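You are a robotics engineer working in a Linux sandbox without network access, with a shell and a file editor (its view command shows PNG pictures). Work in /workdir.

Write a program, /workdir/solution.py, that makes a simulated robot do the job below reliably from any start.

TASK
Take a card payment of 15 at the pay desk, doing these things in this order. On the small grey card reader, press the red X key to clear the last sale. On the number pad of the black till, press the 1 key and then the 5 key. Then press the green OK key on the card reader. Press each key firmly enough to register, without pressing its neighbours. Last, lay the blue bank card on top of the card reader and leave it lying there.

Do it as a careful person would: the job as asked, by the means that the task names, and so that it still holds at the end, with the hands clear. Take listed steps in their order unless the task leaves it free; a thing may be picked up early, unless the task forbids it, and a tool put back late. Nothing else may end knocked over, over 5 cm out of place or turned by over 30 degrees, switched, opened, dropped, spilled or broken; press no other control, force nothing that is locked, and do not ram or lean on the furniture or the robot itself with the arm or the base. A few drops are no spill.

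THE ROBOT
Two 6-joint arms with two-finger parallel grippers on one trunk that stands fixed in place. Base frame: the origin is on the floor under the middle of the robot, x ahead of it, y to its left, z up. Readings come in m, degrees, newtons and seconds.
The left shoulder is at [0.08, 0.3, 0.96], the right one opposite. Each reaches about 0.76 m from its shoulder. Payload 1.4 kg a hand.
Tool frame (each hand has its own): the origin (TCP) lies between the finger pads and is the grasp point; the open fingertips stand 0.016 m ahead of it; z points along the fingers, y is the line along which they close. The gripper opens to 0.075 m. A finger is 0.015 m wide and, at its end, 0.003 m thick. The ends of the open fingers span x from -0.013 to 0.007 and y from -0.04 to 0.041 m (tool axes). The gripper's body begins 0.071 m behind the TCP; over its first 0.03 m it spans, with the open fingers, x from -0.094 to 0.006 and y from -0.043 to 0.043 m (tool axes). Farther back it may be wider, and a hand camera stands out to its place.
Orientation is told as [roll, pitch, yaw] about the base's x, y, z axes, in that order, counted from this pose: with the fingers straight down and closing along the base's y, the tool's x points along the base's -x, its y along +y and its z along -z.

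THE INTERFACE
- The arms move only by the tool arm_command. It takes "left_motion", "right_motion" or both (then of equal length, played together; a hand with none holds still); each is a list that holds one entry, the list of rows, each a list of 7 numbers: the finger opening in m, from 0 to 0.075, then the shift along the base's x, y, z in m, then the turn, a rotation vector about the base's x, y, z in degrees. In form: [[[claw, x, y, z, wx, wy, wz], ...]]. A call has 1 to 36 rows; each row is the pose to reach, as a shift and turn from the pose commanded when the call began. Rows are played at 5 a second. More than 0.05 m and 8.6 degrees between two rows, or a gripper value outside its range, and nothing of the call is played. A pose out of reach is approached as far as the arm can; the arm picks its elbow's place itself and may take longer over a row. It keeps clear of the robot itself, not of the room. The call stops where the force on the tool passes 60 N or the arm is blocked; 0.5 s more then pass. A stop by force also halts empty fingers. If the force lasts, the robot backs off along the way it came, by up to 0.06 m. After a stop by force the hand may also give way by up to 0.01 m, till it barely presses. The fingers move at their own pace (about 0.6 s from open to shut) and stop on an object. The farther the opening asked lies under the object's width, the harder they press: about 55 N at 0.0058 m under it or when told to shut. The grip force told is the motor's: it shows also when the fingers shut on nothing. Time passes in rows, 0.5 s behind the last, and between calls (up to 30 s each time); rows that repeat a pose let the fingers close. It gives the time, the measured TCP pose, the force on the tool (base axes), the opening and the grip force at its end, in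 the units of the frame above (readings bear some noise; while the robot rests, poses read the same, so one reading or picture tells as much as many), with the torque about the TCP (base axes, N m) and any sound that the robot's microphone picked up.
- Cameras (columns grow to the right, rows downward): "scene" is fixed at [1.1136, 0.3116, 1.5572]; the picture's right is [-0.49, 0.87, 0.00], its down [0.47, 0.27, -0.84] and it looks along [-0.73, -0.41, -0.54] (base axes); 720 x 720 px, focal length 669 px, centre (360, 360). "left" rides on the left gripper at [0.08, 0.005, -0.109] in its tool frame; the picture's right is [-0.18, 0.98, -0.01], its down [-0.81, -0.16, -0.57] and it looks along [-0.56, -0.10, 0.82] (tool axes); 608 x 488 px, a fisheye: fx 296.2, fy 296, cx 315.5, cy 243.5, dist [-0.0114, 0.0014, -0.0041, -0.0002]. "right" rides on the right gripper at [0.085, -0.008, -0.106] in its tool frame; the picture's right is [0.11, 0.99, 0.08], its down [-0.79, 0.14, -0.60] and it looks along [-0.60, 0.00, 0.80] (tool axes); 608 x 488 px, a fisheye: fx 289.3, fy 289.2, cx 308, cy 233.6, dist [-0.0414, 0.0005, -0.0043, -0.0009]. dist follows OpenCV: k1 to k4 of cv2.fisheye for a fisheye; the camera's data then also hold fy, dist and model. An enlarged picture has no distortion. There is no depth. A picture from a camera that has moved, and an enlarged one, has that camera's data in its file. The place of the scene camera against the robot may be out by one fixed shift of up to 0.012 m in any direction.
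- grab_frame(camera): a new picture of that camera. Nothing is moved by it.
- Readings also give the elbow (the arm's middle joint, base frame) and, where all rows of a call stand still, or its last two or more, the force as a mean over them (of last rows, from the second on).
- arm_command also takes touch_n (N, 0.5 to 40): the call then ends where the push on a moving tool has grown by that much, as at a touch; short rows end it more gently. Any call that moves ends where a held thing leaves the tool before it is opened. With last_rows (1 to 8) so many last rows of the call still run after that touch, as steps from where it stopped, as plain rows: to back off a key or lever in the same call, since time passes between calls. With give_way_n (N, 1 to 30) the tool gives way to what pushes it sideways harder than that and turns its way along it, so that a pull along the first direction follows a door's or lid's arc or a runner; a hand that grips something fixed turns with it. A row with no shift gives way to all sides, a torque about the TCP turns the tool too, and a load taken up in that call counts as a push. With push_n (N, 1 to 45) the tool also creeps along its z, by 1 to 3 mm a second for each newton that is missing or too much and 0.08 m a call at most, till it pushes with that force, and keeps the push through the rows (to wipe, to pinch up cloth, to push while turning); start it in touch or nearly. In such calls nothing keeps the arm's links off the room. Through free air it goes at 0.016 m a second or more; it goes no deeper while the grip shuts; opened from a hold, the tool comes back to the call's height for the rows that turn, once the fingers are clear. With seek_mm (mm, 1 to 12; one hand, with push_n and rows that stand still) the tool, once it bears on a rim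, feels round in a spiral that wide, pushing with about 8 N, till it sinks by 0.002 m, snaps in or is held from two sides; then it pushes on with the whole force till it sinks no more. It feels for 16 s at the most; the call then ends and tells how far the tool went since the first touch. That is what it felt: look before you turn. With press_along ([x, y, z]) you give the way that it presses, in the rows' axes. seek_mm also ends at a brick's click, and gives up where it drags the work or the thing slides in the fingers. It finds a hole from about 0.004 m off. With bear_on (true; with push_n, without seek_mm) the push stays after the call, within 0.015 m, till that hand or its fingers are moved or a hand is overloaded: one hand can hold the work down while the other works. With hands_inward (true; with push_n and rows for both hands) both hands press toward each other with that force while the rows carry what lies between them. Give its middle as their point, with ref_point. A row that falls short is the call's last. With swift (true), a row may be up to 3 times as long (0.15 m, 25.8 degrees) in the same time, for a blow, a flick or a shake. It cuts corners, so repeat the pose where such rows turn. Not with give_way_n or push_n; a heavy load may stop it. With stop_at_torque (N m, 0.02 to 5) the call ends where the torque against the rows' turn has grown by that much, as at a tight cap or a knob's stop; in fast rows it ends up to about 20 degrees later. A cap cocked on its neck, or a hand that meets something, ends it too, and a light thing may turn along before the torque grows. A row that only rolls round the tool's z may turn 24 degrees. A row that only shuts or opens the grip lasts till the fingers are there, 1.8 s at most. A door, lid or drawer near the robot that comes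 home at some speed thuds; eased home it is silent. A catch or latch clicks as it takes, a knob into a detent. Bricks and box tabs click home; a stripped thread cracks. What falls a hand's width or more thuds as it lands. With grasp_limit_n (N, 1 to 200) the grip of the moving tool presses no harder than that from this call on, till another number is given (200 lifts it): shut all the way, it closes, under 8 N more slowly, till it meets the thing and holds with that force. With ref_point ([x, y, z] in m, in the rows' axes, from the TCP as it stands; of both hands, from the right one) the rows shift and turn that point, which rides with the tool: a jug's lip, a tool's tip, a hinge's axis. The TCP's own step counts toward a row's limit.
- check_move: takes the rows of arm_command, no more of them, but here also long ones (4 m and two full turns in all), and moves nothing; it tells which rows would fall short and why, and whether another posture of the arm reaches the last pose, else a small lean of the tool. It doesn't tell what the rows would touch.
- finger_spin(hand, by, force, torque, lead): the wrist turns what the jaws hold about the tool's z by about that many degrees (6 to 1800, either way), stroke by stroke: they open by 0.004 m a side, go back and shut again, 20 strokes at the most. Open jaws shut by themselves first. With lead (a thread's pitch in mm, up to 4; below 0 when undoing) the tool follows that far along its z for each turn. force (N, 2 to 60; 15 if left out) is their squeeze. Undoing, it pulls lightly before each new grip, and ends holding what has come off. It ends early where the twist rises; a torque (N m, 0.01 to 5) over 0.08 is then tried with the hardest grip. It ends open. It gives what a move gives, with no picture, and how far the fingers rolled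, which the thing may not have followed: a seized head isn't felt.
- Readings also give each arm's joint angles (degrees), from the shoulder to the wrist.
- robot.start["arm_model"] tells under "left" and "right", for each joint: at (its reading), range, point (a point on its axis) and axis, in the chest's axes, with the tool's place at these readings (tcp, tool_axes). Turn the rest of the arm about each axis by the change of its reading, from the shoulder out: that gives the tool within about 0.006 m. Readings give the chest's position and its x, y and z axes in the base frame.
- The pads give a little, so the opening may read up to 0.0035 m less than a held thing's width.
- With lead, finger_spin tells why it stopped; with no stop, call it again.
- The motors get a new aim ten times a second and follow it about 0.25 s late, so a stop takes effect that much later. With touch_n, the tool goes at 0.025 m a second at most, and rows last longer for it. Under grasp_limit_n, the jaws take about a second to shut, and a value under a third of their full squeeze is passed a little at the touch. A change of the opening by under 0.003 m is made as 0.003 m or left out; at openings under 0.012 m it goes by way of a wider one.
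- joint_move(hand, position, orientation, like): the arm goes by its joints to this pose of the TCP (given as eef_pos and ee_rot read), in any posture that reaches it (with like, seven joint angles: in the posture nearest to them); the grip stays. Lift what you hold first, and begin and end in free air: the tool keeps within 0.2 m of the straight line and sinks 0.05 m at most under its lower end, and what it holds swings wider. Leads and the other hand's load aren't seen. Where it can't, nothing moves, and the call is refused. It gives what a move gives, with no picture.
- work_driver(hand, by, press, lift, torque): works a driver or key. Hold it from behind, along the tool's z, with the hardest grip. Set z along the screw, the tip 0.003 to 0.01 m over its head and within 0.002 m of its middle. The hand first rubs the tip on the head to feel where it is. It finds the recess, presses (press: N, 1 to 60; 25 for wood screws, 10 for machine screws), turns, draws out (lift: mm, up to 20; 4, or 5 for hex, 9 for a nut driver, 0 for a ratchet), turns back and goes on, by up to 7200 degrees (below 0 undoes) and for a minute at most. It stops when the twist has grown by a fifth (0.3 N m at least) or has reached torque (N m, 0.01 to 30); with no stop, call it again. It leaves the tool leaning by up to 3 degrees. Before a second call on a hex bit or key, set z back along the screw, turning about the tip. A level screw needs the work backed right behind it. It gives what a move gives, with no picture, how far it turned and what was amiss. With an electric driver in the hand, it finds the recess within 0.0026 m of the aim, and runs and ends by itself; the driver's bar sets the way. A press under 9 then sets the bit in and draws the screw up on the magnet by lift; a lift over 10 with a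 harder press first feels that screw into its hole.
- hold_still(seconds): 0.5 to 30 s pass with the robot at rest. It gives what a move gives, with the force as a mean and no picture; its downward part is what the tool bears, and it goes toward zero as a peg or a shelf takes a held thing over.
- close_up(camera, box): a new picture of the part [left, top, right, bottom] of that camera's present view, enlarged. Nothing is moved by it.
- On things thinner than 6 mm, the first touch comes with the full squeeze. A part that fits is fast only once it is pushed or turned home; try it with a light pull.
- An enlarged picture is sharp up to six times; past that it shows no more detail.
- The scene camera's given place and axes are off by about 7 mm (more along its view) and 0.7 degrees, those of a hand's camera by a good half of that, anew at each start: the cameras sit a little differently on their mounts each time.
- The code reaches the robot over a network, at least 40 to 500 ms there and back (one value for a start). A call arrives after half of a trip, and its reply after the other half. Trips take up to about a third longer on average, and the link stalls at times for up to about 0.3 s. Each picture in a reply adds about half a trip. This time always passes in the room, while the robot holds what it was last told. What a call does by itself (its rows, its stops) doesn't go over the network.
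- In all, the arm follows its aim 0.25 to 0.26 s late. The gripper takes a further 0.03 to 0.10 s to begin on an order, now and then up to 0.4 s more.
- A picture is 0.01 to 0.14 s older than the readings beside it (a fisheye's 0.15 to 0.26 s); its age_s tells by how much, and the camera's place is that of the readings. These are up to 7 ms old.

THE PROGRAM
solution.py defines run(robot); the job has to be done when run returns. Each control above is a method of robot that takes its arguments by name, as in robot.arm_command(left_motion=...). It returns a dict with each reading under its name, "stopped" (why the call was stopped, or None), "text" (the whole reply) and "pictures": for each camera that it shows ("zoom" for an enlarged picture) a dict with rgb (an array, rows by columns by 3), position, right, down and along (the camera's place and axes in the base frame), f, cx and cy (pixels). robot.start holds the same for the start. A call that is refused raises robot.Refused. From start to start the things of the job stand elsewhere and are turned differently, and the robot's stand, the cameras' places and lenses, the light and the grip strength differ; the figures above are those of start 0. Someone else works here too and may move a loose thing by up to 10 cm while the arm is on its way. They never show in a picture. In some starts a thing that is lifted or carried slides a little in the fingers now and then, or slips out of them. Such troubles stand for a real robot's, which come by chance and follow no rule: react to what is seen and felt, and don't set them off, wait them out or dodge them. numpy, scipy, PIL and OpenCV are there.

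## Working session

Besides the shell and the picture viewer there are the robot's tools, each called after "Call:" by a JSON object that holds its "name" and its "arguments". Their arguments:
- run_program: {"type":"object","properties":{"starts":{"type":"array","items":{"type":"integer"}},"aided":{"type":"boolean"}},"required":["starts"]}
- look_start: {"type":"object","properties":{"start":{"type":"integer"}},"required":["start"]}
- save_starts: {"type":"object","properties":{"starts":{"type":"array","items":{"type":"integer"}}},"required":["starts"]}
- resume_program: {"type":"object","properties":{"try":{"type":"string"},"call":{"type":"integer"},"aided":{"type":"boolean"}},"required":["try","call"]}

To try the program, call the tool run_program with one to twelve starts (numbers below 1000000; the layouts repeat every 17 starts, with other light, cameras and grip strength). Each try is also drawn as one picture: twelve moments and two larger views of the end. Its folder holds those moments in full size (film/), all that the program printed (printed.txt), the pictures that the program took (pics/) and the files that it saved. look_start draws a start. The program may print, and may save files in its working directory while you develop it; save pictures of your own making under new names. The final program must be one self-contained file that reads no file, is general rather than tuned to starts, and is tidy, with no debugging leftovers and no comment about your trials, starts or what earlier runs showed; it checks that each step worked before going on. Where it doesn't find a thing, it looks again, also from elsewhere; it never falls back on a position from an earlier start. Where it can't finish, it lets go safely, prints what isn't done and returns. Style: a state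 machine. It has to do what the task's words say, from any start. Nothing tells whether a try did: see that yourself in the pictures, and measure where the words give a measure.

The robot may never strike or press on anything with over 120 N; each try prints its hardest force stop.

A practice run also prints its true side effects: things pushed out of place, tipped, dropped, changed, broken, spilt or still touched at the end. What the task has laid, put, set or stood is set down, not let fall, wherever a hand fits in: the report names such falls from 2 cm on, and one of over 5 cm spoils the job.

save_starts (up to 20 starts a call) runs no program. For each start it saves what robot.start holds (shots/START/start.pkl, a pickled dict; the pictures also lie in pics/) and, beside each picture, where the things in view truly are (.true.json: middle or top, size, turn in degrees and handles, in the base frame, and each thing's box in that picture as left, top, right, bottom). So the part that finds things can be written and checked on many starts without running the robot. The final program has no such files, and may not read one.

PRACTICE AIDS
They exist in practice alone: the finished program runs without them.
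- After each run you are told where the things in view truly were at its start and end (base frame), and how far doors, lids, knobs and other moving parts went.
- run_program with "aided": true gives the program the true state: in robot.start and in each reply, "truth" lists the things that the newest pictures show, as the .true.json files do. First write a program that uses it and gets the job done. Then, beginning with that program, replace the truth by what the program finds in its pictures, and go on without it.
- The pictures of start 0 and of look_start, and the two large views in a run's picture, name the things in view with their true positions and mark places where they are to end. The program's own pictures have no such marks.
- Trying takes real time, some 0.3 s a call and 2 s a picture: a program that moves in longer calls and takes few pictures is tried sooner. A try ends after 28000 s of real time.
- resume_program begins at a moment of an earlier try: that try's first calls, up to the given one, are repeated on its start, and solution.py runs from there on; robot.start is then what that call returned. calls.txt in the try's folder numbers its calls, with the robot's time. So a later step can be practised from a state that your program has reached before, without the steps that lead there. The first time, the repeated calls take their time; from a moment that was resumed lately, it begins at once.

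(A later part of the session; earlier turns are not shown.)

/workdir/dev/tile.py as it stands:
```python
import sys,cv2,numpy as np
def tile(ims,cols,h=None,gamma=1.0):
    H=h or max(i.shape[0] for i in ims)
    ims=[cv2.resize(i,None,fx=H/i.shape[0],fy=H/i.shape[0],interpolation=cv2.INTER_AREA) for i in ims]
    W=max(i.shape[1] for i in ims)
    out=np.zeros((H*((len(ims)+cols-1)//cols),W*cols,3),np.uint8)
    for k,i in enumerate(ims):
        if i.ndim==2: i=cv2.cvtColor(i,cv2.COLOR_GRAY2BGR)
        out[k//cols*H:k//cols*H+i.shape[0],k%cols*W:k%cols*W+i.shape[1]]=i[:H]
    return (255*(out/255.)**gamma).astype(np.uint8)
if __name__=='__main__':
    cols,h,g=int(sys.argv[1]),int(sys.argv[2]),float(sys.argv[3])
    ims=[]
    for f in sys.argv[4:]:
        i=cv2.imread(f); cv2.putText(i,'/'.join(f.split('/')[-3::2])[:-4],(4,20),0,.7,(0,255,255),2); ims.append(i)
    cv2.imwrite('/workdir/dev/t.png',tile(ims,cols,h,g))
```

Call:
{"name": "run_program", "arguments": {"starts": [6010,6011,6012,6013,6014,6015,6016,6017]}}

```text
start 6010: the program ran to its end; ended at 214 s after 108 calls; force stops 0; side effects: none; picture: runs/055_start6010/film.png
truly, at the start (base frame, m): card reader cancel key middle [0.581, 0.11, 0.922], slid to -0.0 (shut 0.0, open 0.002); till one key middle [0.647, -0.261, 1.059], slid to -0.0 (shut 0.0, open 0.002); till five key middle [0.667, -0.287, 1.066], slid to -0.0 (shut 0.0, open 0.002); card reader enter key middle [0.549, 0.102, 0.922], slid to -0.0 (shut 0.0, open 0.002); bank card middle [0.497, 0.232, 0.898], turned -16.0 degrees; card reader middle [0.582, 0.034, 0.924], turned -167.0 degrees; salad token middle [0.479, 0.426, 0.9], turned -75.0 degrees; salad token middle [0.563, 0.447, 0.9], turned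 -146.0 degrees; salad token middle [0.565, 0.507, 0.9], turned -1.0 degrees; card reader five key middle [0.573, 0.074, 0.928], slid to -0.0 (shut 0.0, open 0.002); salad token middle [0.523, 0.573, 0.9], turned 166.0 degrees; till cash key middle [0.607, -0.401, 1.051], slid to -0.0 (shut 0.0, open 0.002); index card middle [0.666, 0.444, 0.899], turned -129.0 degrees; salad token middle [0.563, 0.625, 0.9], turned 88.0 degrees; till void key middle [0.675, -0.409, 1.073], slid to -0.0 (shut 0.0, open 0.002)
truly, at the end (base frame, m): card reader cancel key middle [0.581, 0.11, 0.922], slid to -0.0 (shut 0.0, open 0.002); till one key middle [0.647, -0.261, 1.059], slid to -0.0 (shut 0.0, open 0.002); till five key middle [0.667, -0.287, 1.066], slid to -0.0 (shut 0.0, open 0.002); card reader enter key middle [0.549, 0.102, 0.922], slid to -0.0 (shut 0.0, open 0.002); bank card middle [0.573, 0.039, 0.933], turned 13.0 degrees; card reader middle [0.582, 0.034, 0.924], turned -167.0 degrees; salad token middle [0.479, 0.426, 0.9], turned -75.0 degrees; till cash key middle [0.607, -0.401, 1.051], slid to -0.0 (shut 0.0, open 0.002); salad token middle [0.563, 0.447, 0.9], turned -146.0 degrees; salad token middle [0.523, 0.573, 0.9], turned 166.0 degrees; salad token middle [0.565, 0.507, 0.9], turned -1.0 degrees; till void key middle [0.675, -0.409, 1.073], slid to -0.0 (shut 0.0, open 0.002); salad token middle [0.563, 0.625, 0.9], turned 88.0 degrees
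truly, parts that move: card reader cancel key slides from 0 (shut) to 2 (open) mm: -0 at the start, -0 to 2 on the way, -0 at the end; till one key slides from 0 (shut) to 2 (open) mm: -0 at the start, -0 to 2 on the way, -0 at the end; till five key slides from 0 (shut) to 2 (open) mm: -0 at the start, -0 to 2 on the way, -0 at the end; card reader enter key slides from 0 (shut) to 2 (open) mm: -0 at the start, -0 to 2 on the way, -0 at the end; card reader five key slides from 0 (shut) to 2 (open) mm: -0 at the start, -0 to -0 on the way, -0 at the end; till cash key slides from 0 (shut) to 2 (open) mm: -0 at the start, -0 to -0 on the way, -0 at the end; till void key slides from 0 (shut) to 2 (open) mm: -0 at the start, -0 to -0 on the way, -0 at the end; till cash drawer slides from 0 (shut) to 300 (open) mm: 0 at the start, 0 to 0 on the way, 0 at the end
The payment is taken and the card lies on the card reader.

start 6011: the program ran to its end; ended at 244 s after 126 calls; force stops 0; side effects: none; picture: runs/055_start6011/film.png
truly, at the start (base frame, m): card reader cancel key middle [0.427, -0.095, 0.926], slid to -0.0 (shut 0.0, open 0.002); till one key middle [0.678, -0.281, 1.063], slid to -0.0 (shut 0.0, open 0.002); till five key middle [0.703, -0.303, 1.07], slid to -0.0 (shut 0.0, open 0.002); card reader enter key middle [0.446, -0.122, 0.926], slid to -0.0 (shut 0.0, open 0.002); bank card middle [0.411, 0.172, 0.902], turned -65.0 degrees; card reader middle [0.497, -0.066, 0.928], turned -55.0 degrees; salad token middle [0.308, 0.536, 0.904], turned 148.0 degrees; salad token middle [0.352, 0.436, 0.904], turned -53.0 degrees; salad token middle [0.396, 0.525, 0.904], turned 175.0 degrees; salad token middle [0.41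, 0.417, 0.904], turned 157.0 degrees; salad token middle [0.374, 0.316, 0.904], turned 124.0 degrees; card reader five key middle [0.463, -0.089, 0.932], slid to -0.0 (shut 0.0, open 0.002); index card middle [0.476, 0.451, 0.903], turned -83.0 degrees; grow kit middle [0.502, -0.149, 0.624], turned -88.0 degrees; grow kit middle [0.575, -0.315, 0.624], turned -78.0 degrees; bags drawer middle [0.417, 0.534, 0.706], slid to 0.0617 (shut 0.0, open 0.334)
truly, at the end (base frame, m): card reader cancel key middle [0.428, -0.095, 0.926], slid to -0.0 (shut 0.0, open 0.002); till one key middle [0.678, -0.281, 1.063], slid to -0.0 (shut 0.0, open 0.002); till five key middle [0.703, -0.303, 1.07], slid to -0.0 (shut 0.0, open 0.002); card reader enter key middle [0.447, -0.122, 0.926], slid to -0.0 (shut 0.0, open 0.002); bank card middle [0.489, -0.066, 0.937], turned -58.0 degrees; card reader middle [0.497, -0.066, 0.928], turned -55.0 degrees; salad token middle [0.352, 0.436, 0.904], turned -53.0 degrees; salad token middle [0.308, 0.536, 0.904], turned 148.0 degrees; salad token middle [0.374, 0.316, 0.904], turned 124.0 degrees; salad token middle [0.41, 0.417, 0.904], turned 157.0 degrees; salad token middle [0.396, 0.525, 0.904], turned 175.0 degrees; index card middle [0.476, 0.451, 0.903], turned -83.0 degrees; card reader five key middle [0.464, -0.089, 0.932], slid to -0.0 (shut 0.0, open 0.002); till cash key middle [0.672, -0.427, 1.055], slid to -0.0 (shut 0.0, open 0.002); bags drawer middle [0.417, 0.534, 0.706], slid to 0.0617 (shut 0.0, open 0.334)
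truly, parts that move: card reader cancel key slides from 0 (shut) to 2 (open) mm: -0 at the start, -0 to 2 on the way, -0 at the end; till one key slides from 0 (shut) to 2 (open) mm: -0 at the start, -0 to 2 on the way, -0 at the end; till five key slides from 0 (shut) to 2 (open) mm: -0 at the start, -0 to 2 on the way, -0 at the end; card reader enter key slides from 0 (shut) to 2 (open) mm: -0 at the start, -0 to 2 on the way, -0 at the end; card reader five key slides from 0 (shut) to 2 (open) mm: -0 at the start, -0 to -0 on the way, -0 at the end; bags drawer slides from 0 (shut) to 334 (open) mm: 61.7 at the start, 61.7 to 61.7 on the way, 61.7 at the end; till cash key slides from 0 (shut) to 2 (open) mm: -0 at the start, -0 to -0 on the way, -0 at the end; till cash drawer slides from 0 (shut) to 300 (open) mm: 0 at the start, 0 to 0 on the way, 0 at the end
The payment is taken and the card lies on the card reader.

start 6012: the program ran to its end; ended at 215 s after 120 calls; force stops 0; side effects: none; picture: runs/055_start6012/film.png
truly, at the start (base frame, m): card reader cancel key middle [0.594, 0.215, 0.934], slid to -0.0 (shut 0.0, open 0.002); till one key middle [0.678, -0.095, 1.07], slid to -0.0 (shut 0.0, open 0.002); till five key middle [0.704, -0.117, 1.078], slid to -0.0 (shut 0.0, open 0.002); card reader enter key middle [0.616, 0.239, 0.934], slid to -0.0 (shut 0.0, open 0.002); bank card middle [0.43, 0.422, 0.91], turned 125.0 degrees; card reader middle [0.549, 0.275, 0.936], turned 49.0 degrees; salad token middle [0.375, 0.516, 0.912], turned 173.0 degrees; salad token middle [0.358, 0.628, 0.912], turned 16.0 degrees; salad token middle [0.433, 0.629, 0.912], turned -141.0 degrees; salad token middle [0.353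, 0.712, 0.912], turned -121.0 degrees; salad token middle [0.43, 0.705, 0.912], turned -161.0 degrees; grow kit middle [0.544, -0.311, 0.634], turned -57.0 degrees; grow kit middle [0.569, -0.124, 0.634], turned -91.0 degrees; card reader five key middle [0.58, 0.248, 0.94], slid to -0.0 (shut 0.0, open 0.002); till cash key middle [0.671, -0.241, 1.063], slid to -0.0 (shut 0.0, open 0.002); till cash drawer middle [0.706, -0.118, 0.946], slid to 0.0 (shut 0.0, open 0.3)
truly, at the end (base frame, m): card reader cancel key middle [0.593, 0.215, 0.934], slid to -0.0 (shut 0.0, open 0.002); till one key middle [0.678, -0.095, 1.07], slid to -0.0 (shut 0.0, open 0.002); till five key middle [0.704, -0.117, 1.078], slid to -0.0 (shut 0.0, open 0.002); card reader enter key middle [0.615, 0.24, 0.934], slid to -0.0 (shut 0.0, open 0.002); bank card middle [0.559, 0.242, 0.943], turned -152.0 degrees; card reader middle [0.549, 0.276, 0.936], turned 49.0 degrees; salad token middle [0.373, 0.516, 0.912], turned 171.0 degrees; salad token middle [0.358, 0.628, 0.912], turned 16.0 degrees; salad token middle [0.433, 0.629, 0.912], turned -141.0 degrees; salad token middle [0.353, 0.712, 0.912], turned -121.0 degrees; salad token middle [0.43, 0.705, 0.912], turned -161.0 degrees
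truly, parts that move: card reader cancel key slides from 0 (shut) to 2 (open) mm: -0 at the start, -0 to 2 on the way, -0 at the end; till one key slides from 0 (shut) to 2 (open) mm: -0 at the start, -0 to 2 on the way, -0 at the end; till five key slides from 0 (shut) to 2 (open) mm: -0 at the start, -0 to 2 on the way, -0 at the end; card reader enter key slides from 0 (shut) to 2 (open) mm: -0 at the start, -0 to 2 on the way, -0 at the end; card reader five key slides from 0 (shut) to 2 (open) mm: -0 at the start, -0 to -0 on the way, -0 at the end; till cash key slides from 0 (shut) to 2 (open) mm: -0 at the start, -0 to -0 on the way, -0 at the end; till cash drawer slides from 0 (shut) to 300 (open) mm: 0 at the start, 0 to 0 on the way, 0 at the end; till void key slides from 0 (shut) to 2 (open) mm: -0 at the start, -0 to -0 on the way, -0 at the end
Trouble while pressing 1 on the till: the till is not where it was seen before
The payment is taken and the card lies on the card reader.

start 6013: the program ran to its end; ended at 204 s after 116 calls; force stops 0; side effects: none; picture: runs/055_start6013/film.png
truly, at the start (base frame, m): card reader cancel key middle [0.664, 0.195, 0.917], slid to -0.0 (shut 0.0, open 0.002); till one key middle [0.672, -0.206, 1.053], slid to -0.0 (shut 0.0, open 0.002); till five key middle [0.694, -0.23, 1.061], slid to -0.0 (shut 0.0, open 0.002); card reader enter key middle [0.631, 0.199, 0.917], slid to -0.0 (shut 0.0, open 0.002); bank card middle [0.479, 0.206, 0.893], turned -139.0 degrees; card reader middle [0.638, 0.124, 0.919], turned 172.0 degrees; salad token middle [0.444, 0.395, 0.895], turned 23.0 degrees; salad token middle [0.506, 0.421, 0.895], turned 170.0 degrees; salad token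 middle [0.441, 0.533, 0.895], turned 104.0 degrees; salad token middle [0.431, 0.601, 0.895], turned 155.0 degrees; card reader five key middle [0.643, 0.165, 0.923], slid to -0.0 (shut 0.0, open 0.002); till cash key middle [0.648, -0.35, 1.046], slid to -0.0 (shut 0.0, open 0.002); grow kit middle [0.56, -0.373, 0.608], turned -127.0 degrees; grow kit middle [0.564, -0.216, 0.608], turned -78.0 degrees; grow kit middle [0.508, 0.117, 0.608], turned -69.0 degrees; till cash drawer middle [0.697, -0.231, 0.929], slid to 0.0 (shut 0.0, open 0.3)
truly, at the end (base frame, m): card reader cancel key middle [0.664, 0.195, 0.917], slid to -0.0 (shut 0.0, open 0.002); till one key middle [0.672, -0.206, 1.053], slid to -0.0 (shut 0.0, open 0.002); till five key middle [0.694, -0.23, 1.061], slid to -0.0 (shut 0.0, open 0.002); card reader enter key middle [0.631, 0.199, 0.917], slid to -0.0 (shut 0.0, open 0.002); bank card middle [0.63, 0.133, 0.928], turned 173.0 degrees; card reader middle [0.638, 0.124, 0.919], turned 172.0 degrees; salad token middle [0.444, 0.395, 0.895], turned 23.0 degrees; salad token middle [0.441, 0.533, 0.895], turned 104.0 degrees; salad token middle [0.506, 0.421, 0.895], turned 170.0 degrees; salad token middle [0.431, 0.601, 0.895], turned 155.0 degrees; till cash key middle [0.648, -0.35, 1.046], slid to -0.0 (shut 0.0, open 0.002); salad token middle [0.535, 0.671, 0.895], turned -119.0 degrees
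truly, parts that move: card reader cancel key slides from 0 (shut) to 2 (open) mm: -0 at the start, -0 to 2 on the way, -0 at the end; till one key slides from 0 (shut) to 2 (open) mm: -0 at the start, -0 to 2 on the way, -0 at the end; till five key slides from 0 (shut) to 2 (open) mm: -0 at the start, -0 to 2 on the way, -0 at the end; card reader enter key slides from 0 (shut) to 2 (open) mm: -0 at the start, -0 to 2 on the way, -0 at the end; card reader five key slides from 0 (shut) to 2 (open) mm: -0 at the start, -0 to -0 on the way, -0 at the end; till cash key slides from 0 (shut) to 2 (open) mm: -0 at the start, -0 to -0 on the way, -0 at the end; till cash drawer slides from 0 (shut) to 300 (open) mm: 0 at the start, 0 to 0 on the way, 0 at the end; till void key slides from 0 (shut) to 2 (open) mm: -0 at the start, -0 to -0 on the way, -0 at the end
The payment is taken and the card lies on the card reader.

start 6014: the program ran to its end; ended at 252 s after 111 calls; force stops 0; side effects: none; picture: runs/055_start6014/film.png
truly, at the start (base frame, m): card reader cancel key middle [0.54, 0.091, 0.934], slid to -0.0 (shut 0.0, open 0.002); till one key middle [0.663, -0.315, 1.07], slid to -0.0 (shut 0.0, open 0.002); till five key middle [0.685, -0.34, 1.077], slid to -0.0 (shut 0.0, open 0.002); card reader enter key middle [0.535, 0.058, 0.934], slid to -0.0 (shut 0.0, open 0.002); bank card middle [0.46, 0.07, 0.91], turned 8.0 degrees; card reader middle [0.61, 0.062, 0.936], turned -100.0 degrees; salad token middle [0.446, 0.35, 0.912], turned 8.0 degrees; salad token middle [0.433, 0.461, 0.912], turned -12.0 degrees; salad token middle [0.515, 0.373, 0.912], turned 137.0 degrees; salad token middle [0.434, 0.556, 0.912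], turned -118.0 degrees; index card middle [0.603, 0.393, 0.91], turned -88.0 degrees; salad token middle [0.497, 0.552, 0.912], turned 170.0 degrees; grow kit middle [0.51, -0.19, 0.626], turned -93.0 degrees; card reader five key middle [0.569, 0.069, 0.94], slid to -0.0 (shut 0.0, open 0.002); bags drawer middle [0.541, 0.527, 0.713], slid to 0.0341 (shut 0.0, open 0.334); cotton wrapping cloth middle [0.584, 0.376, 0.653], its own corners [[0.464, 0.504, 0.654], [0.455, 0.265, 0.653], [0.696, 0.254, 0.654], [0.705, 0.492, 0.653]], 100% lying open
truly, at the end (base frame, m): card reader cancel key middle [0.54, 0.091, 0.934], slid to -0.0 (shut 0.0, open 0.002); till one key middle [0.663, -0.315, 1.07], slid to -0.0 (shut 0.0, open 0.002); till five key middle [0.685, -0.34, 1.077], slid to -0.0 (shut 0.0, open 0.002); card reader enter key middle [0.535, 0.058, 0.934], slid to -0.0 (shut 0.0, open 0.002); bank card middle [0.58, 0.057, 0.944], turned 41.0 degrees; card reader middle [0.61, 0.062, 0.936], turned -100.0 degrees; salad token middle [0.433, 0.461, 0.912], turned -12.0 degrees; salad token middle [0.446, 0.35, 0.912], turned 8.0 degrees; salad token middle [0.434, 0.556, 0.912], turned -118.0 degrees; salad token middle [0.515, 0.373, 0.912], turned 137.0 degrees; salad token middle [0.497, 0.552, 0.912], turned 170.0 degrees; index card middle [0.603, 0.393, 0.91], turned -88.0 degrees; till cash key middle [0.637, -0.459, 1.063], slid to -0.0 (shut 0.0, open 0.002)
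truly, parts that move: card reader cancel key slides from 0 (shut) to 2 (open) mm: -0 at the start, -0 to 2 on the way, -0 at the end; till one key slides from 0 (shut) to 2 (open) mm: -0 at the start, -0 to 2 on the way, -0 at the end; till five key slides from 0 (shut) to 2 (open) mm: -0 at the start, -0 to 2 on the way, -0 at the end; card reader enter key slides from 0 (shut) to 2 (open) mm: -0 at the start, -0 to 2 on the way, -0 at the end; card reader five key slides from 0 (shut) to 2 (open) mm: -0 at the start, -0 to -0 on the way, -0 at the end; bags drawer slides from 0 (shut) to 334 (open) mm: 34.1 at the start, 34.1 to 34.1 on the way, 34.1 at the end; till cash key slides from 0 (shut) to 2 (open) mm: -0 at the start, -0 to -0 on the way, -0 at the end; till cash drawer slides from 0 (shut) to 300 (open) mm: 0 at the start, 0 to 0 on the way, 0 at the end
The payment is taken and the card lies on the card reader.

start 6015: the program ran to its end; ended at 216 s after 118 calls; force stops 0; side effects: none; picture: runs/055_start6015/film.png
truly, at the start (base frame, m): card reader cancel key middle [0.571, 0.039, 0.929], slid to -0.0 (shut 0.0, open 0.002); till one key middle [0.658, -0.279, 1.065], slid to -0.0 (shut 0.0, open 0.002); till five key middle [0.678, -0.305, 1.072], slid to -0.0 (shut 0.0, open 0.002); card reader enter key middle [0.602, 0.026, 0.929], slid to -0.0 (shut 0.0, open 0.002); bank card middle [0.555, 0.282, 0.905], turned -10.0 degrees; card reader middle [0.613, 0.101, 0.931], turned -22.0 degrees; salad token middle [0.496, 0.334, 0.907], turned -84.0 degrees; salad token middle [0.459, 0.448, 0.907], turned -84.0 degrees; salad token middle [0.55, 0.411, 0.907], turned -131.0 degrees; salad token middle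 [0.526, 0.514, 0.907], turned -107.0 degrees; till cash key middle [0.622, -0.421, 1.058], slid to -0.0 (shut 0.0, open 0.002); card reader five key middle [0.598, 0.063, 0.935], slid to -0.0 (shut 0.0, open 0.002); salad token middle [0.592, 0.59, 0.907], turned -147.0 degrees; index card middle [0.654, 0.537, 0.905], turned -124.0 degrees
truly, at the end (base frame, m): card reader cancel key middle [0.571, 0.039, 0.929], slid to -0.0 (shut 0.0, open 0.002); till one key middle [0.658, -0.279, 1.065], slid to -0.0 (shut 0.0, open 0.002); till five key middle [0.678, -0.305, 1.072], slid to -0.0 (shut 0.0, open 0.002); card reader enter key middle [0.602, 0.026, 0.929], slid to -0.0 (shut 0.0, open 0.002); bank card middle [0.602, 0.093, 0.941], turned -23.0 degrees; card reader middle [0.614, 0.101, 0.931], turned -22.0 degrees; salad token middle [0.459, 0.448, 0.907], turned -84.0 degrees; salad token middle [0.496, 0.334, 0.907], turned -84.0 degrees; salad token middle [0.526, 0.514, 0.907], turned -107.0 degrees; salad token middle [0.55, 0.411, 0.907], turned -131.0 degrees; till cash key middle [0.622, -0.421, 1.058], slid to -0.0 (shut 0.0, open 0.002); salad token middle [0.592, 0.59, 0.907], turned -147.0 degrees; till void key middle [0.69, -0.427, 1.08], slid to -0.0 (shut 0.0, open 0.002)
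truly, parts that move: card reader cancel key slides from 0 (shut) to 2 (open) mm: -0 at the start, -0 to 2 on the way, -0 at the end; till one key slides from 0 (shut) to 2 (open) mm: -0 at the start, -0 to 2 on the way, -0 at the end; till five key slides from 0 (shut) to 2 (open) mm: -0 at the start, -0 to 2 on the way, -0 at the end; card reader enter key slides from 0 (shut) to 2 (open) mm: -0 at the start, -0 to 2 on the way, -0 at the end; till cash key slides from 0 (shut) to 2 (open) mm: -0 at the start, -0 to -0 on the way, -0 at the end; card reader five key slides from 0 (shut) to 2 (open) mm: -0 at the start, -0 to -0 on the way, -0 at the end; till void key slides from 0 (shut) to 2 (open) mm: -0 at the start, -0 to -0 on the way, -0 at the end; till cash drawer slides from 0 (shut) to 300 (open) mm: 0 at the start, 0 to 0 on the way, 0 at the end
The payment is taken and the card lies on the card reader.

start 6016: the program ran to its end; ended at 188 s after 110 calls; force stops 0; side effects: none; picture: runs/055_start6016/film.png
truly, at the start (base frame, m): card reader cancel key middle [0.681, 0.144, 0.916], slid to -0.0 (shut 0.0, open 0.002); till one key middle [0.635, -0.188, 1.053], slid to -0.0 (shut 0.0, open 0.002); till five key middle [0.657, -0.214, 1.06], slid to -0.0 (shut 0.0, open 0.002); card reader enter key middle [0.653, 0.128, 0.916], slid to -0.0 (shut 0.0, open 0.002); bank card middle [0.411, 0.258, 0.892], turned 166.0 degrees; card reader middle [0.703, 0.072, 0.918], turned -150.0 degrees; salad token middle [0.446, 0.422, 0.894], turned -17.0 degrees; salad token middle [0.465, 0.495, 0.894], turned 132.0 degrees; salad token middle [0.42, 0.601, 0.894], turned 7.0 degrees; till cash key middle [0.603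, -0.331, 1.045], slid to -0.0 (shut 0.0, open 0.002); salad token middle [0.475, 0.638, 0.894], turned 74.0 degrees; salad token middle [0.55, 0.615, 0.894], turned -141.0 degrees; card reader five key middle [0.683, 0.108, 0.922], slid to -0.0 (shut 0.0, open 0.002)
truly, at the end (base frame, m): card reader cancel key middle [0.683, 0.144, 0.916], slid to -0.0 (shut 0.0, open 0.002); till one key middle [0.635, -0.188, 1.053], slid to -0.0 (shut 0.0, open 0.002); till five key middle [0.657, -0.214, 1.06], slid to -0.0 (shut 0.0, open 0.002); card reader enter key middle [0.654, 0.128, 0.916], slid to -0.0 (shut 0.0, open 0.002); bank card middle [0.683, 0.083, 0.927], turned -179.0 degrees; card reader middle [0.705, 0.071, 0.918], turned -151.0 degrees; salad token middle [0.446, 0.422, 0.894], turned -17.0 degrees; salad token middle [0.465, 0.495, 0.894], turned 132.0 degrees; salad token middle [0.42, 0.601, 0.894], turned 7.0 degrees; till cash key middle [0.603, -0.331, 1.045], slid to -0.0 (shut 0.0, open 0.002); salad token middle [0.475, 0.638, 0.894], turned 74.0 degrees; salad token middle [0.55, 0.615, 0.894], turned -141.0 degrees; till void key middle [0.672, -0.335, 1.067], slid to -0.0 (shut 0.0, open 0.002); index card middle [0.623, 0.6, 0.893], turned -68.0 degrees
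truly, parts that move: card reader cancel key slides from 0 (shut) to 2 (open) mm: -0 at the start, -0 to 2 on the way, -0 at the end; till one key slides from 0 (shut) to 2 (open) mm: -0 at the start, -0 to 2 on the way, -0 at the end; till five key slides from 0 (shut) to 2 (open) mm: -0 at the start, -0 to 2 on the way, -0 at the end; card reader enter key slides from 0 (shut) to 2 (open) mm: -0 at the start, -0 to 2 on the way, -0 at the end; till cash key slides from 0 (shut) to 2 (open) mm: -0 at the start, -0 to -0 on the way, -0 at the end; card reader five key slides from 0 (shut) to 2 (open) mm: -0 at the start, -0 to -0 on the way, -0 at the end; till void key slides from 0 (shut) to 2 (open) mm: -0 at the start, -0 to -0 on the way, -0 at the end; till cash drawer slides from 0 (shut) to 300 (open) mm: 0 at the start, 0 to 0 on the way, 0 at the end
The payment is taken and the card lies on the card reader.

start 6017: the program ran to its end; ended at 212 s after 130 calls; force stops 0; side effects: none; picture: runs/055_start6017/film.png
truly, at the start (base frame, m): card reader cancel key middle [0.502, 0.336, 0.93], slid to -0.0 (shut 0.0, open 0.002); till one key middle [0.647, -0.002, 1.067], slid to -0.0 (shut 0.0, open 0.002); till five key middle [0.671, -0.025, 1.074], slid to -0.0 (shut 0.0, open 0.002); card reader enter key middle [0.481, 0.31, 0.93], slid to -0.0 (shut 0.0, open 0.002); bank card middle [0.347, 0.547, 0.906], turned -117.0 degrees; card reader middle [0.549, 0.277, 0.932], turned -129.0 degrees; salad token middle [0.405, 0.655, 0.908], turned -154.0 degrees; salad token middle [0.457, 0.609, 0.908], turned 40.0 degrees; grow kit middle [0.482, -0.212, 0.626], turned -93.0 degrees; card reader five key middle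 [0.517, 0.303, 0.936], slid to -0.0 (shut 0.0, open 0.002); salad token middle [0.437, 0.727, 0.908], turned -54.0 degrees; salad token middle [0.334, 0.794, 0.908], turned -127.0 degrees; till cash key middle [0.633, -0.148, 1.059], slid to -0.0 (shut 0.0, open 0.002); grow kit middle [0.549, -0.029, 0.626], turned -47.0 degrees; salad token middle [0.439, 0.809, 0.908], turned 172.0 degrees; grow kit middle [0.622, -0.156, 0.626], turned -120.0 degrees
truly, at the end (base frame, m): card reader cancel key middle [0.502, 0.336, 0.93], slid to -0.0 (shut 0.0, open 0.002); till one key middle [0.647, -0.002, 1.067], slid to -0.0 (shut 0.0, open 0.002); till five key middle [0.671, -0.025, 1.074], slid to -0.0 (shut 0.0, open 0.002); card reader enter key middle [0.481, 0.31, 0.93], slid to -0.0 (shut 0.0, open 0.002); bank card middle [0.526, 0.278, 0.941], turned -150.0 degrees; card reader middle [0.549, 0.277, 0.932], turned -129.0 degrees; card reader five key middle [0.517, 0.303, 0.936], slid to -0.0 (shut 0.0, open 0.002); salad token middle [0.457, 0.609, 0.908], turned 40.0 degrees; salad token middle [0.405, 0.655, 0.908], turned -154.0 degrees; salad token middle [0.437, 0.727, 0.908], turned -54.0 degrees; salad token middle [0.334, 0.794, 0.908], turned -127.0 degrees
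truly, parts that move: card reader cancel key slides from 0 (shut) to 2 (open) mm: -0 at the start, -0 to 2 on the way, -0 at the end; till one key slides from 0 (shut) to 2 (open) mm: -0 at the start, -0 to 2 on the way, -0 at the end; till five key slides from 0 (shut) to 2 (open) mm: -0 at the start, -0 to 2 on the way, -0 at the end; card reader enter key slides from 0 (shut) to 2 (open) mm: -0 at the start, -0 to 2 on the way, -0 at the end; card reader five key slides from 0 (shut) to 2 (open) mm: -0 at the start, -0 to -0 on the way, -0 at the end; till cash key slides from 0 (shut) to 2 (open) mm: -0 at the start, -0 to -0 on the way, -0 at the end; till void key slides from 0 (shut) to 2 (open) mm: -0 at the start, -0 to -0 on the way, -0 at the end; till cash drawer slides from 0 (shut) to 300 (open) mm: 0 at the start, 0 to 0 on the way, 0 at the end
Trouble while pressing 5 on the till: the till did not show clearly where it was expected
The payment is taken and the card lies on the card reader.
```

View /workdir/runs/055_start6012/film.png

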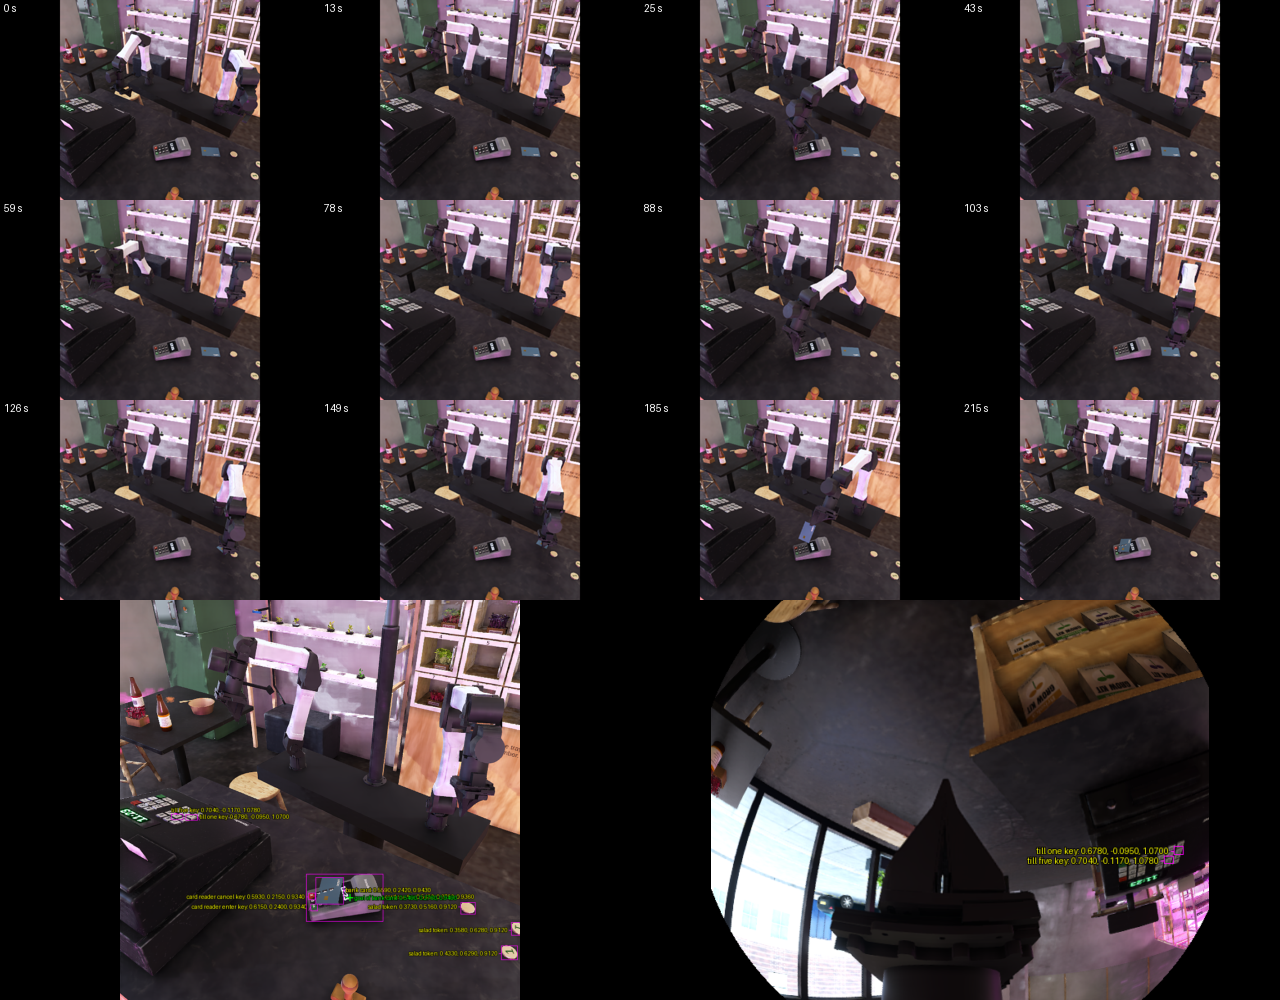

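View /workdir/runs/055_start6014/film.png

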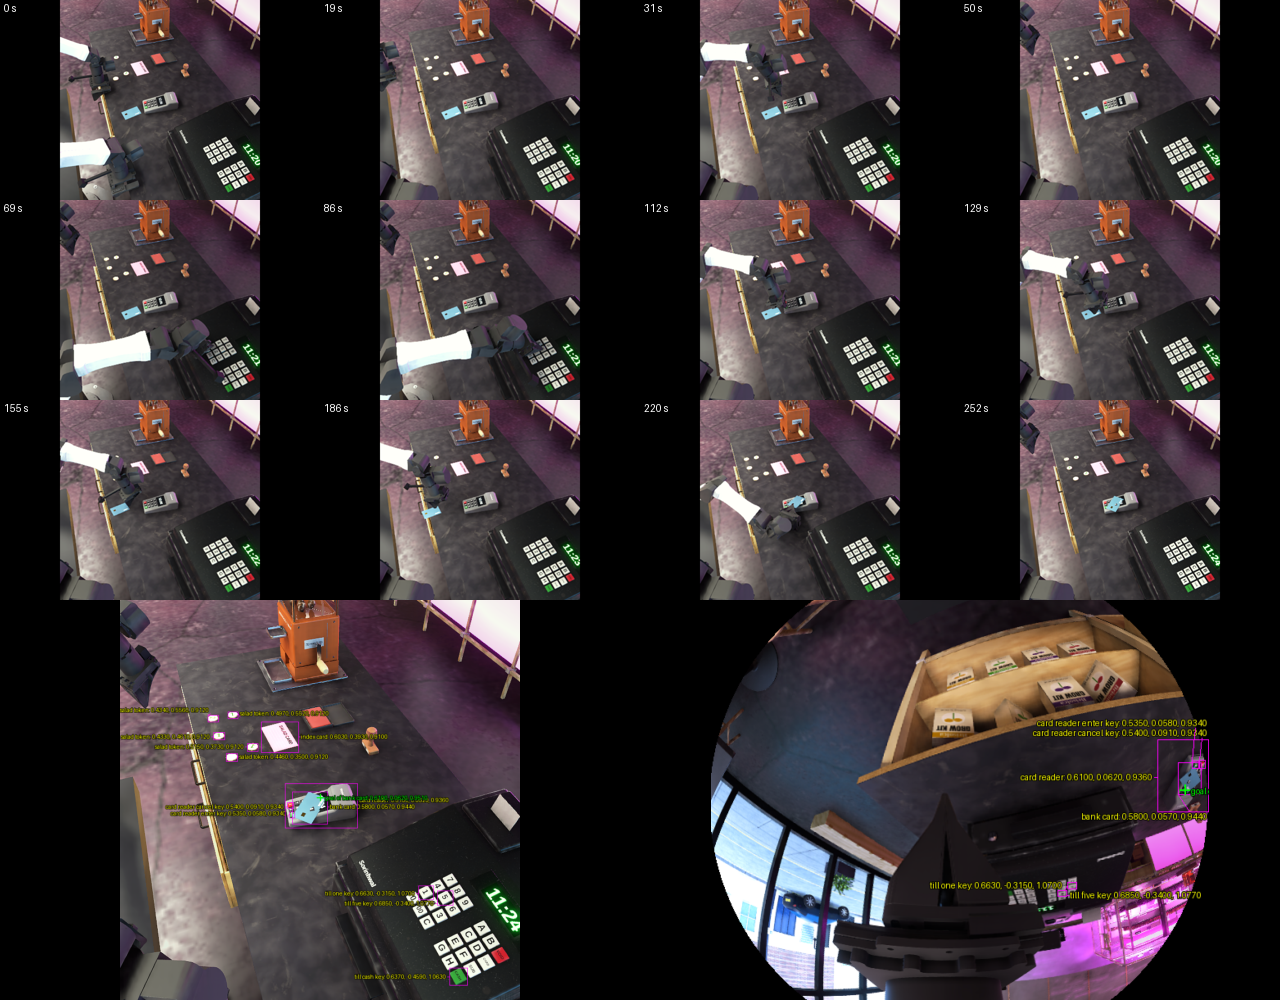

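```bash
cd /workdir && ls runs/055_start6012 runs/055_start6012/film && ls runs/055_start6012/pics | tail -20 && cat dev/pics.py && tail -25 runs/055_start6012/calls.txt | cut -c1-220
```

```text
runs/055_start6012:
calls.txt
film
film.png
pics
printed.txt
solution.py

runs/055_start6012/film:
00_0s.png
01_13s.png
02_25s.png
03_43s.png
04_59s.png
05_78s.png
06_88s.png
07_103s.png
08_126s.png
09_149s.png
10_185s.png
11_215s.png
101_zoom.json
101_zoom.png
111_zoom.json
111_zoom.png
112_zoom.json
112_zoom.png
120_zoom.json
120_zoom.png
121_zoom.json
121_zoom.png
124_zoom.json
124_zoom.png
125_zoom.json
125_zoom.png
135_zoom.json
135_zoom.png
136_zoom.json
136_zoom.png
147_zoom.json
147_zoom.png
import sys,glob,cv2
sys.path.insert(0,'/workdir/dev')
from tile import tile
ims=[]
for a in sys.argv[3:]:
    run,ns=a.split(':')
    for n in ns.split(','):
        for f in sorted(glob.glob(f'/workdir/runs/{run}/pics/{int(n):03d}_*.png')):
            im=cv2.imread(f);cv2.putText(im,run.split('start')[1]+':'+n,(4,30),0,1,(0,255,255),2);ims.append(im)
cv2.imwrite('/workdir/dev/t.png',tile(ims,int(sys.argv[1]),int(sys.argv[2]),.8))
96 152.9 s arm_command
97 153.1 s close_up
98 153.4 s close_up
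99 159.1 s arm_command
100 159.2 s close_up
101 159.6 s close_up
102 161.2 s arm_command
103 165.9 s arm_command
104 169.5 s arm_command
105 172.5 s arm_command
106 174.0 s arm_command
107 177.0 s arm_command
108 184.6 s arm_command
109 184.8 s close_up
110 185.3 s close_up
111 191.3 s arm_command
112 193.0 s arm_command
113 194.2 s arm_command
114 195.7 s arm_command
115 200.4 s arm_command
116 203.5 s arm_command
117 206.0 s arm_command
118 209.9 s arm_command
119 210.0 s close_up
120 215.1 s arm_command
```

```bash
cd /workdir && python3 - <<'E'
import glob,cv2,sys
sys.path.insert(0,'dev')
from tile import tile
ims=[]
for d in sorted(glob.glob('runs/054_*'))+sorted(glob.glob('runs/055_*')):
    f=sorted(glob.glob(d+'/pics/*_zoom.png'))[-1]
    im=cv2.imread(f);cv2.putText(im,d.split('start')[1],(4,50),0,1.6,(0,255,255),3);ims.append(im)
cv2.imwrite('dev/ends_054_055.png',tile(ims,5,300,.8))
E
grep -h -c Trouble runs/05[45]_*/printed.txt | tr '\n' ' '; md5sum runs/05[45]_*/solution.py solution.py | cut -c1-8 | sort | uniq -c
```

```text
0 0 0 0 0 0 0 0 0 0 0 1 0 0 0 0 1      18 e3154ac6
```

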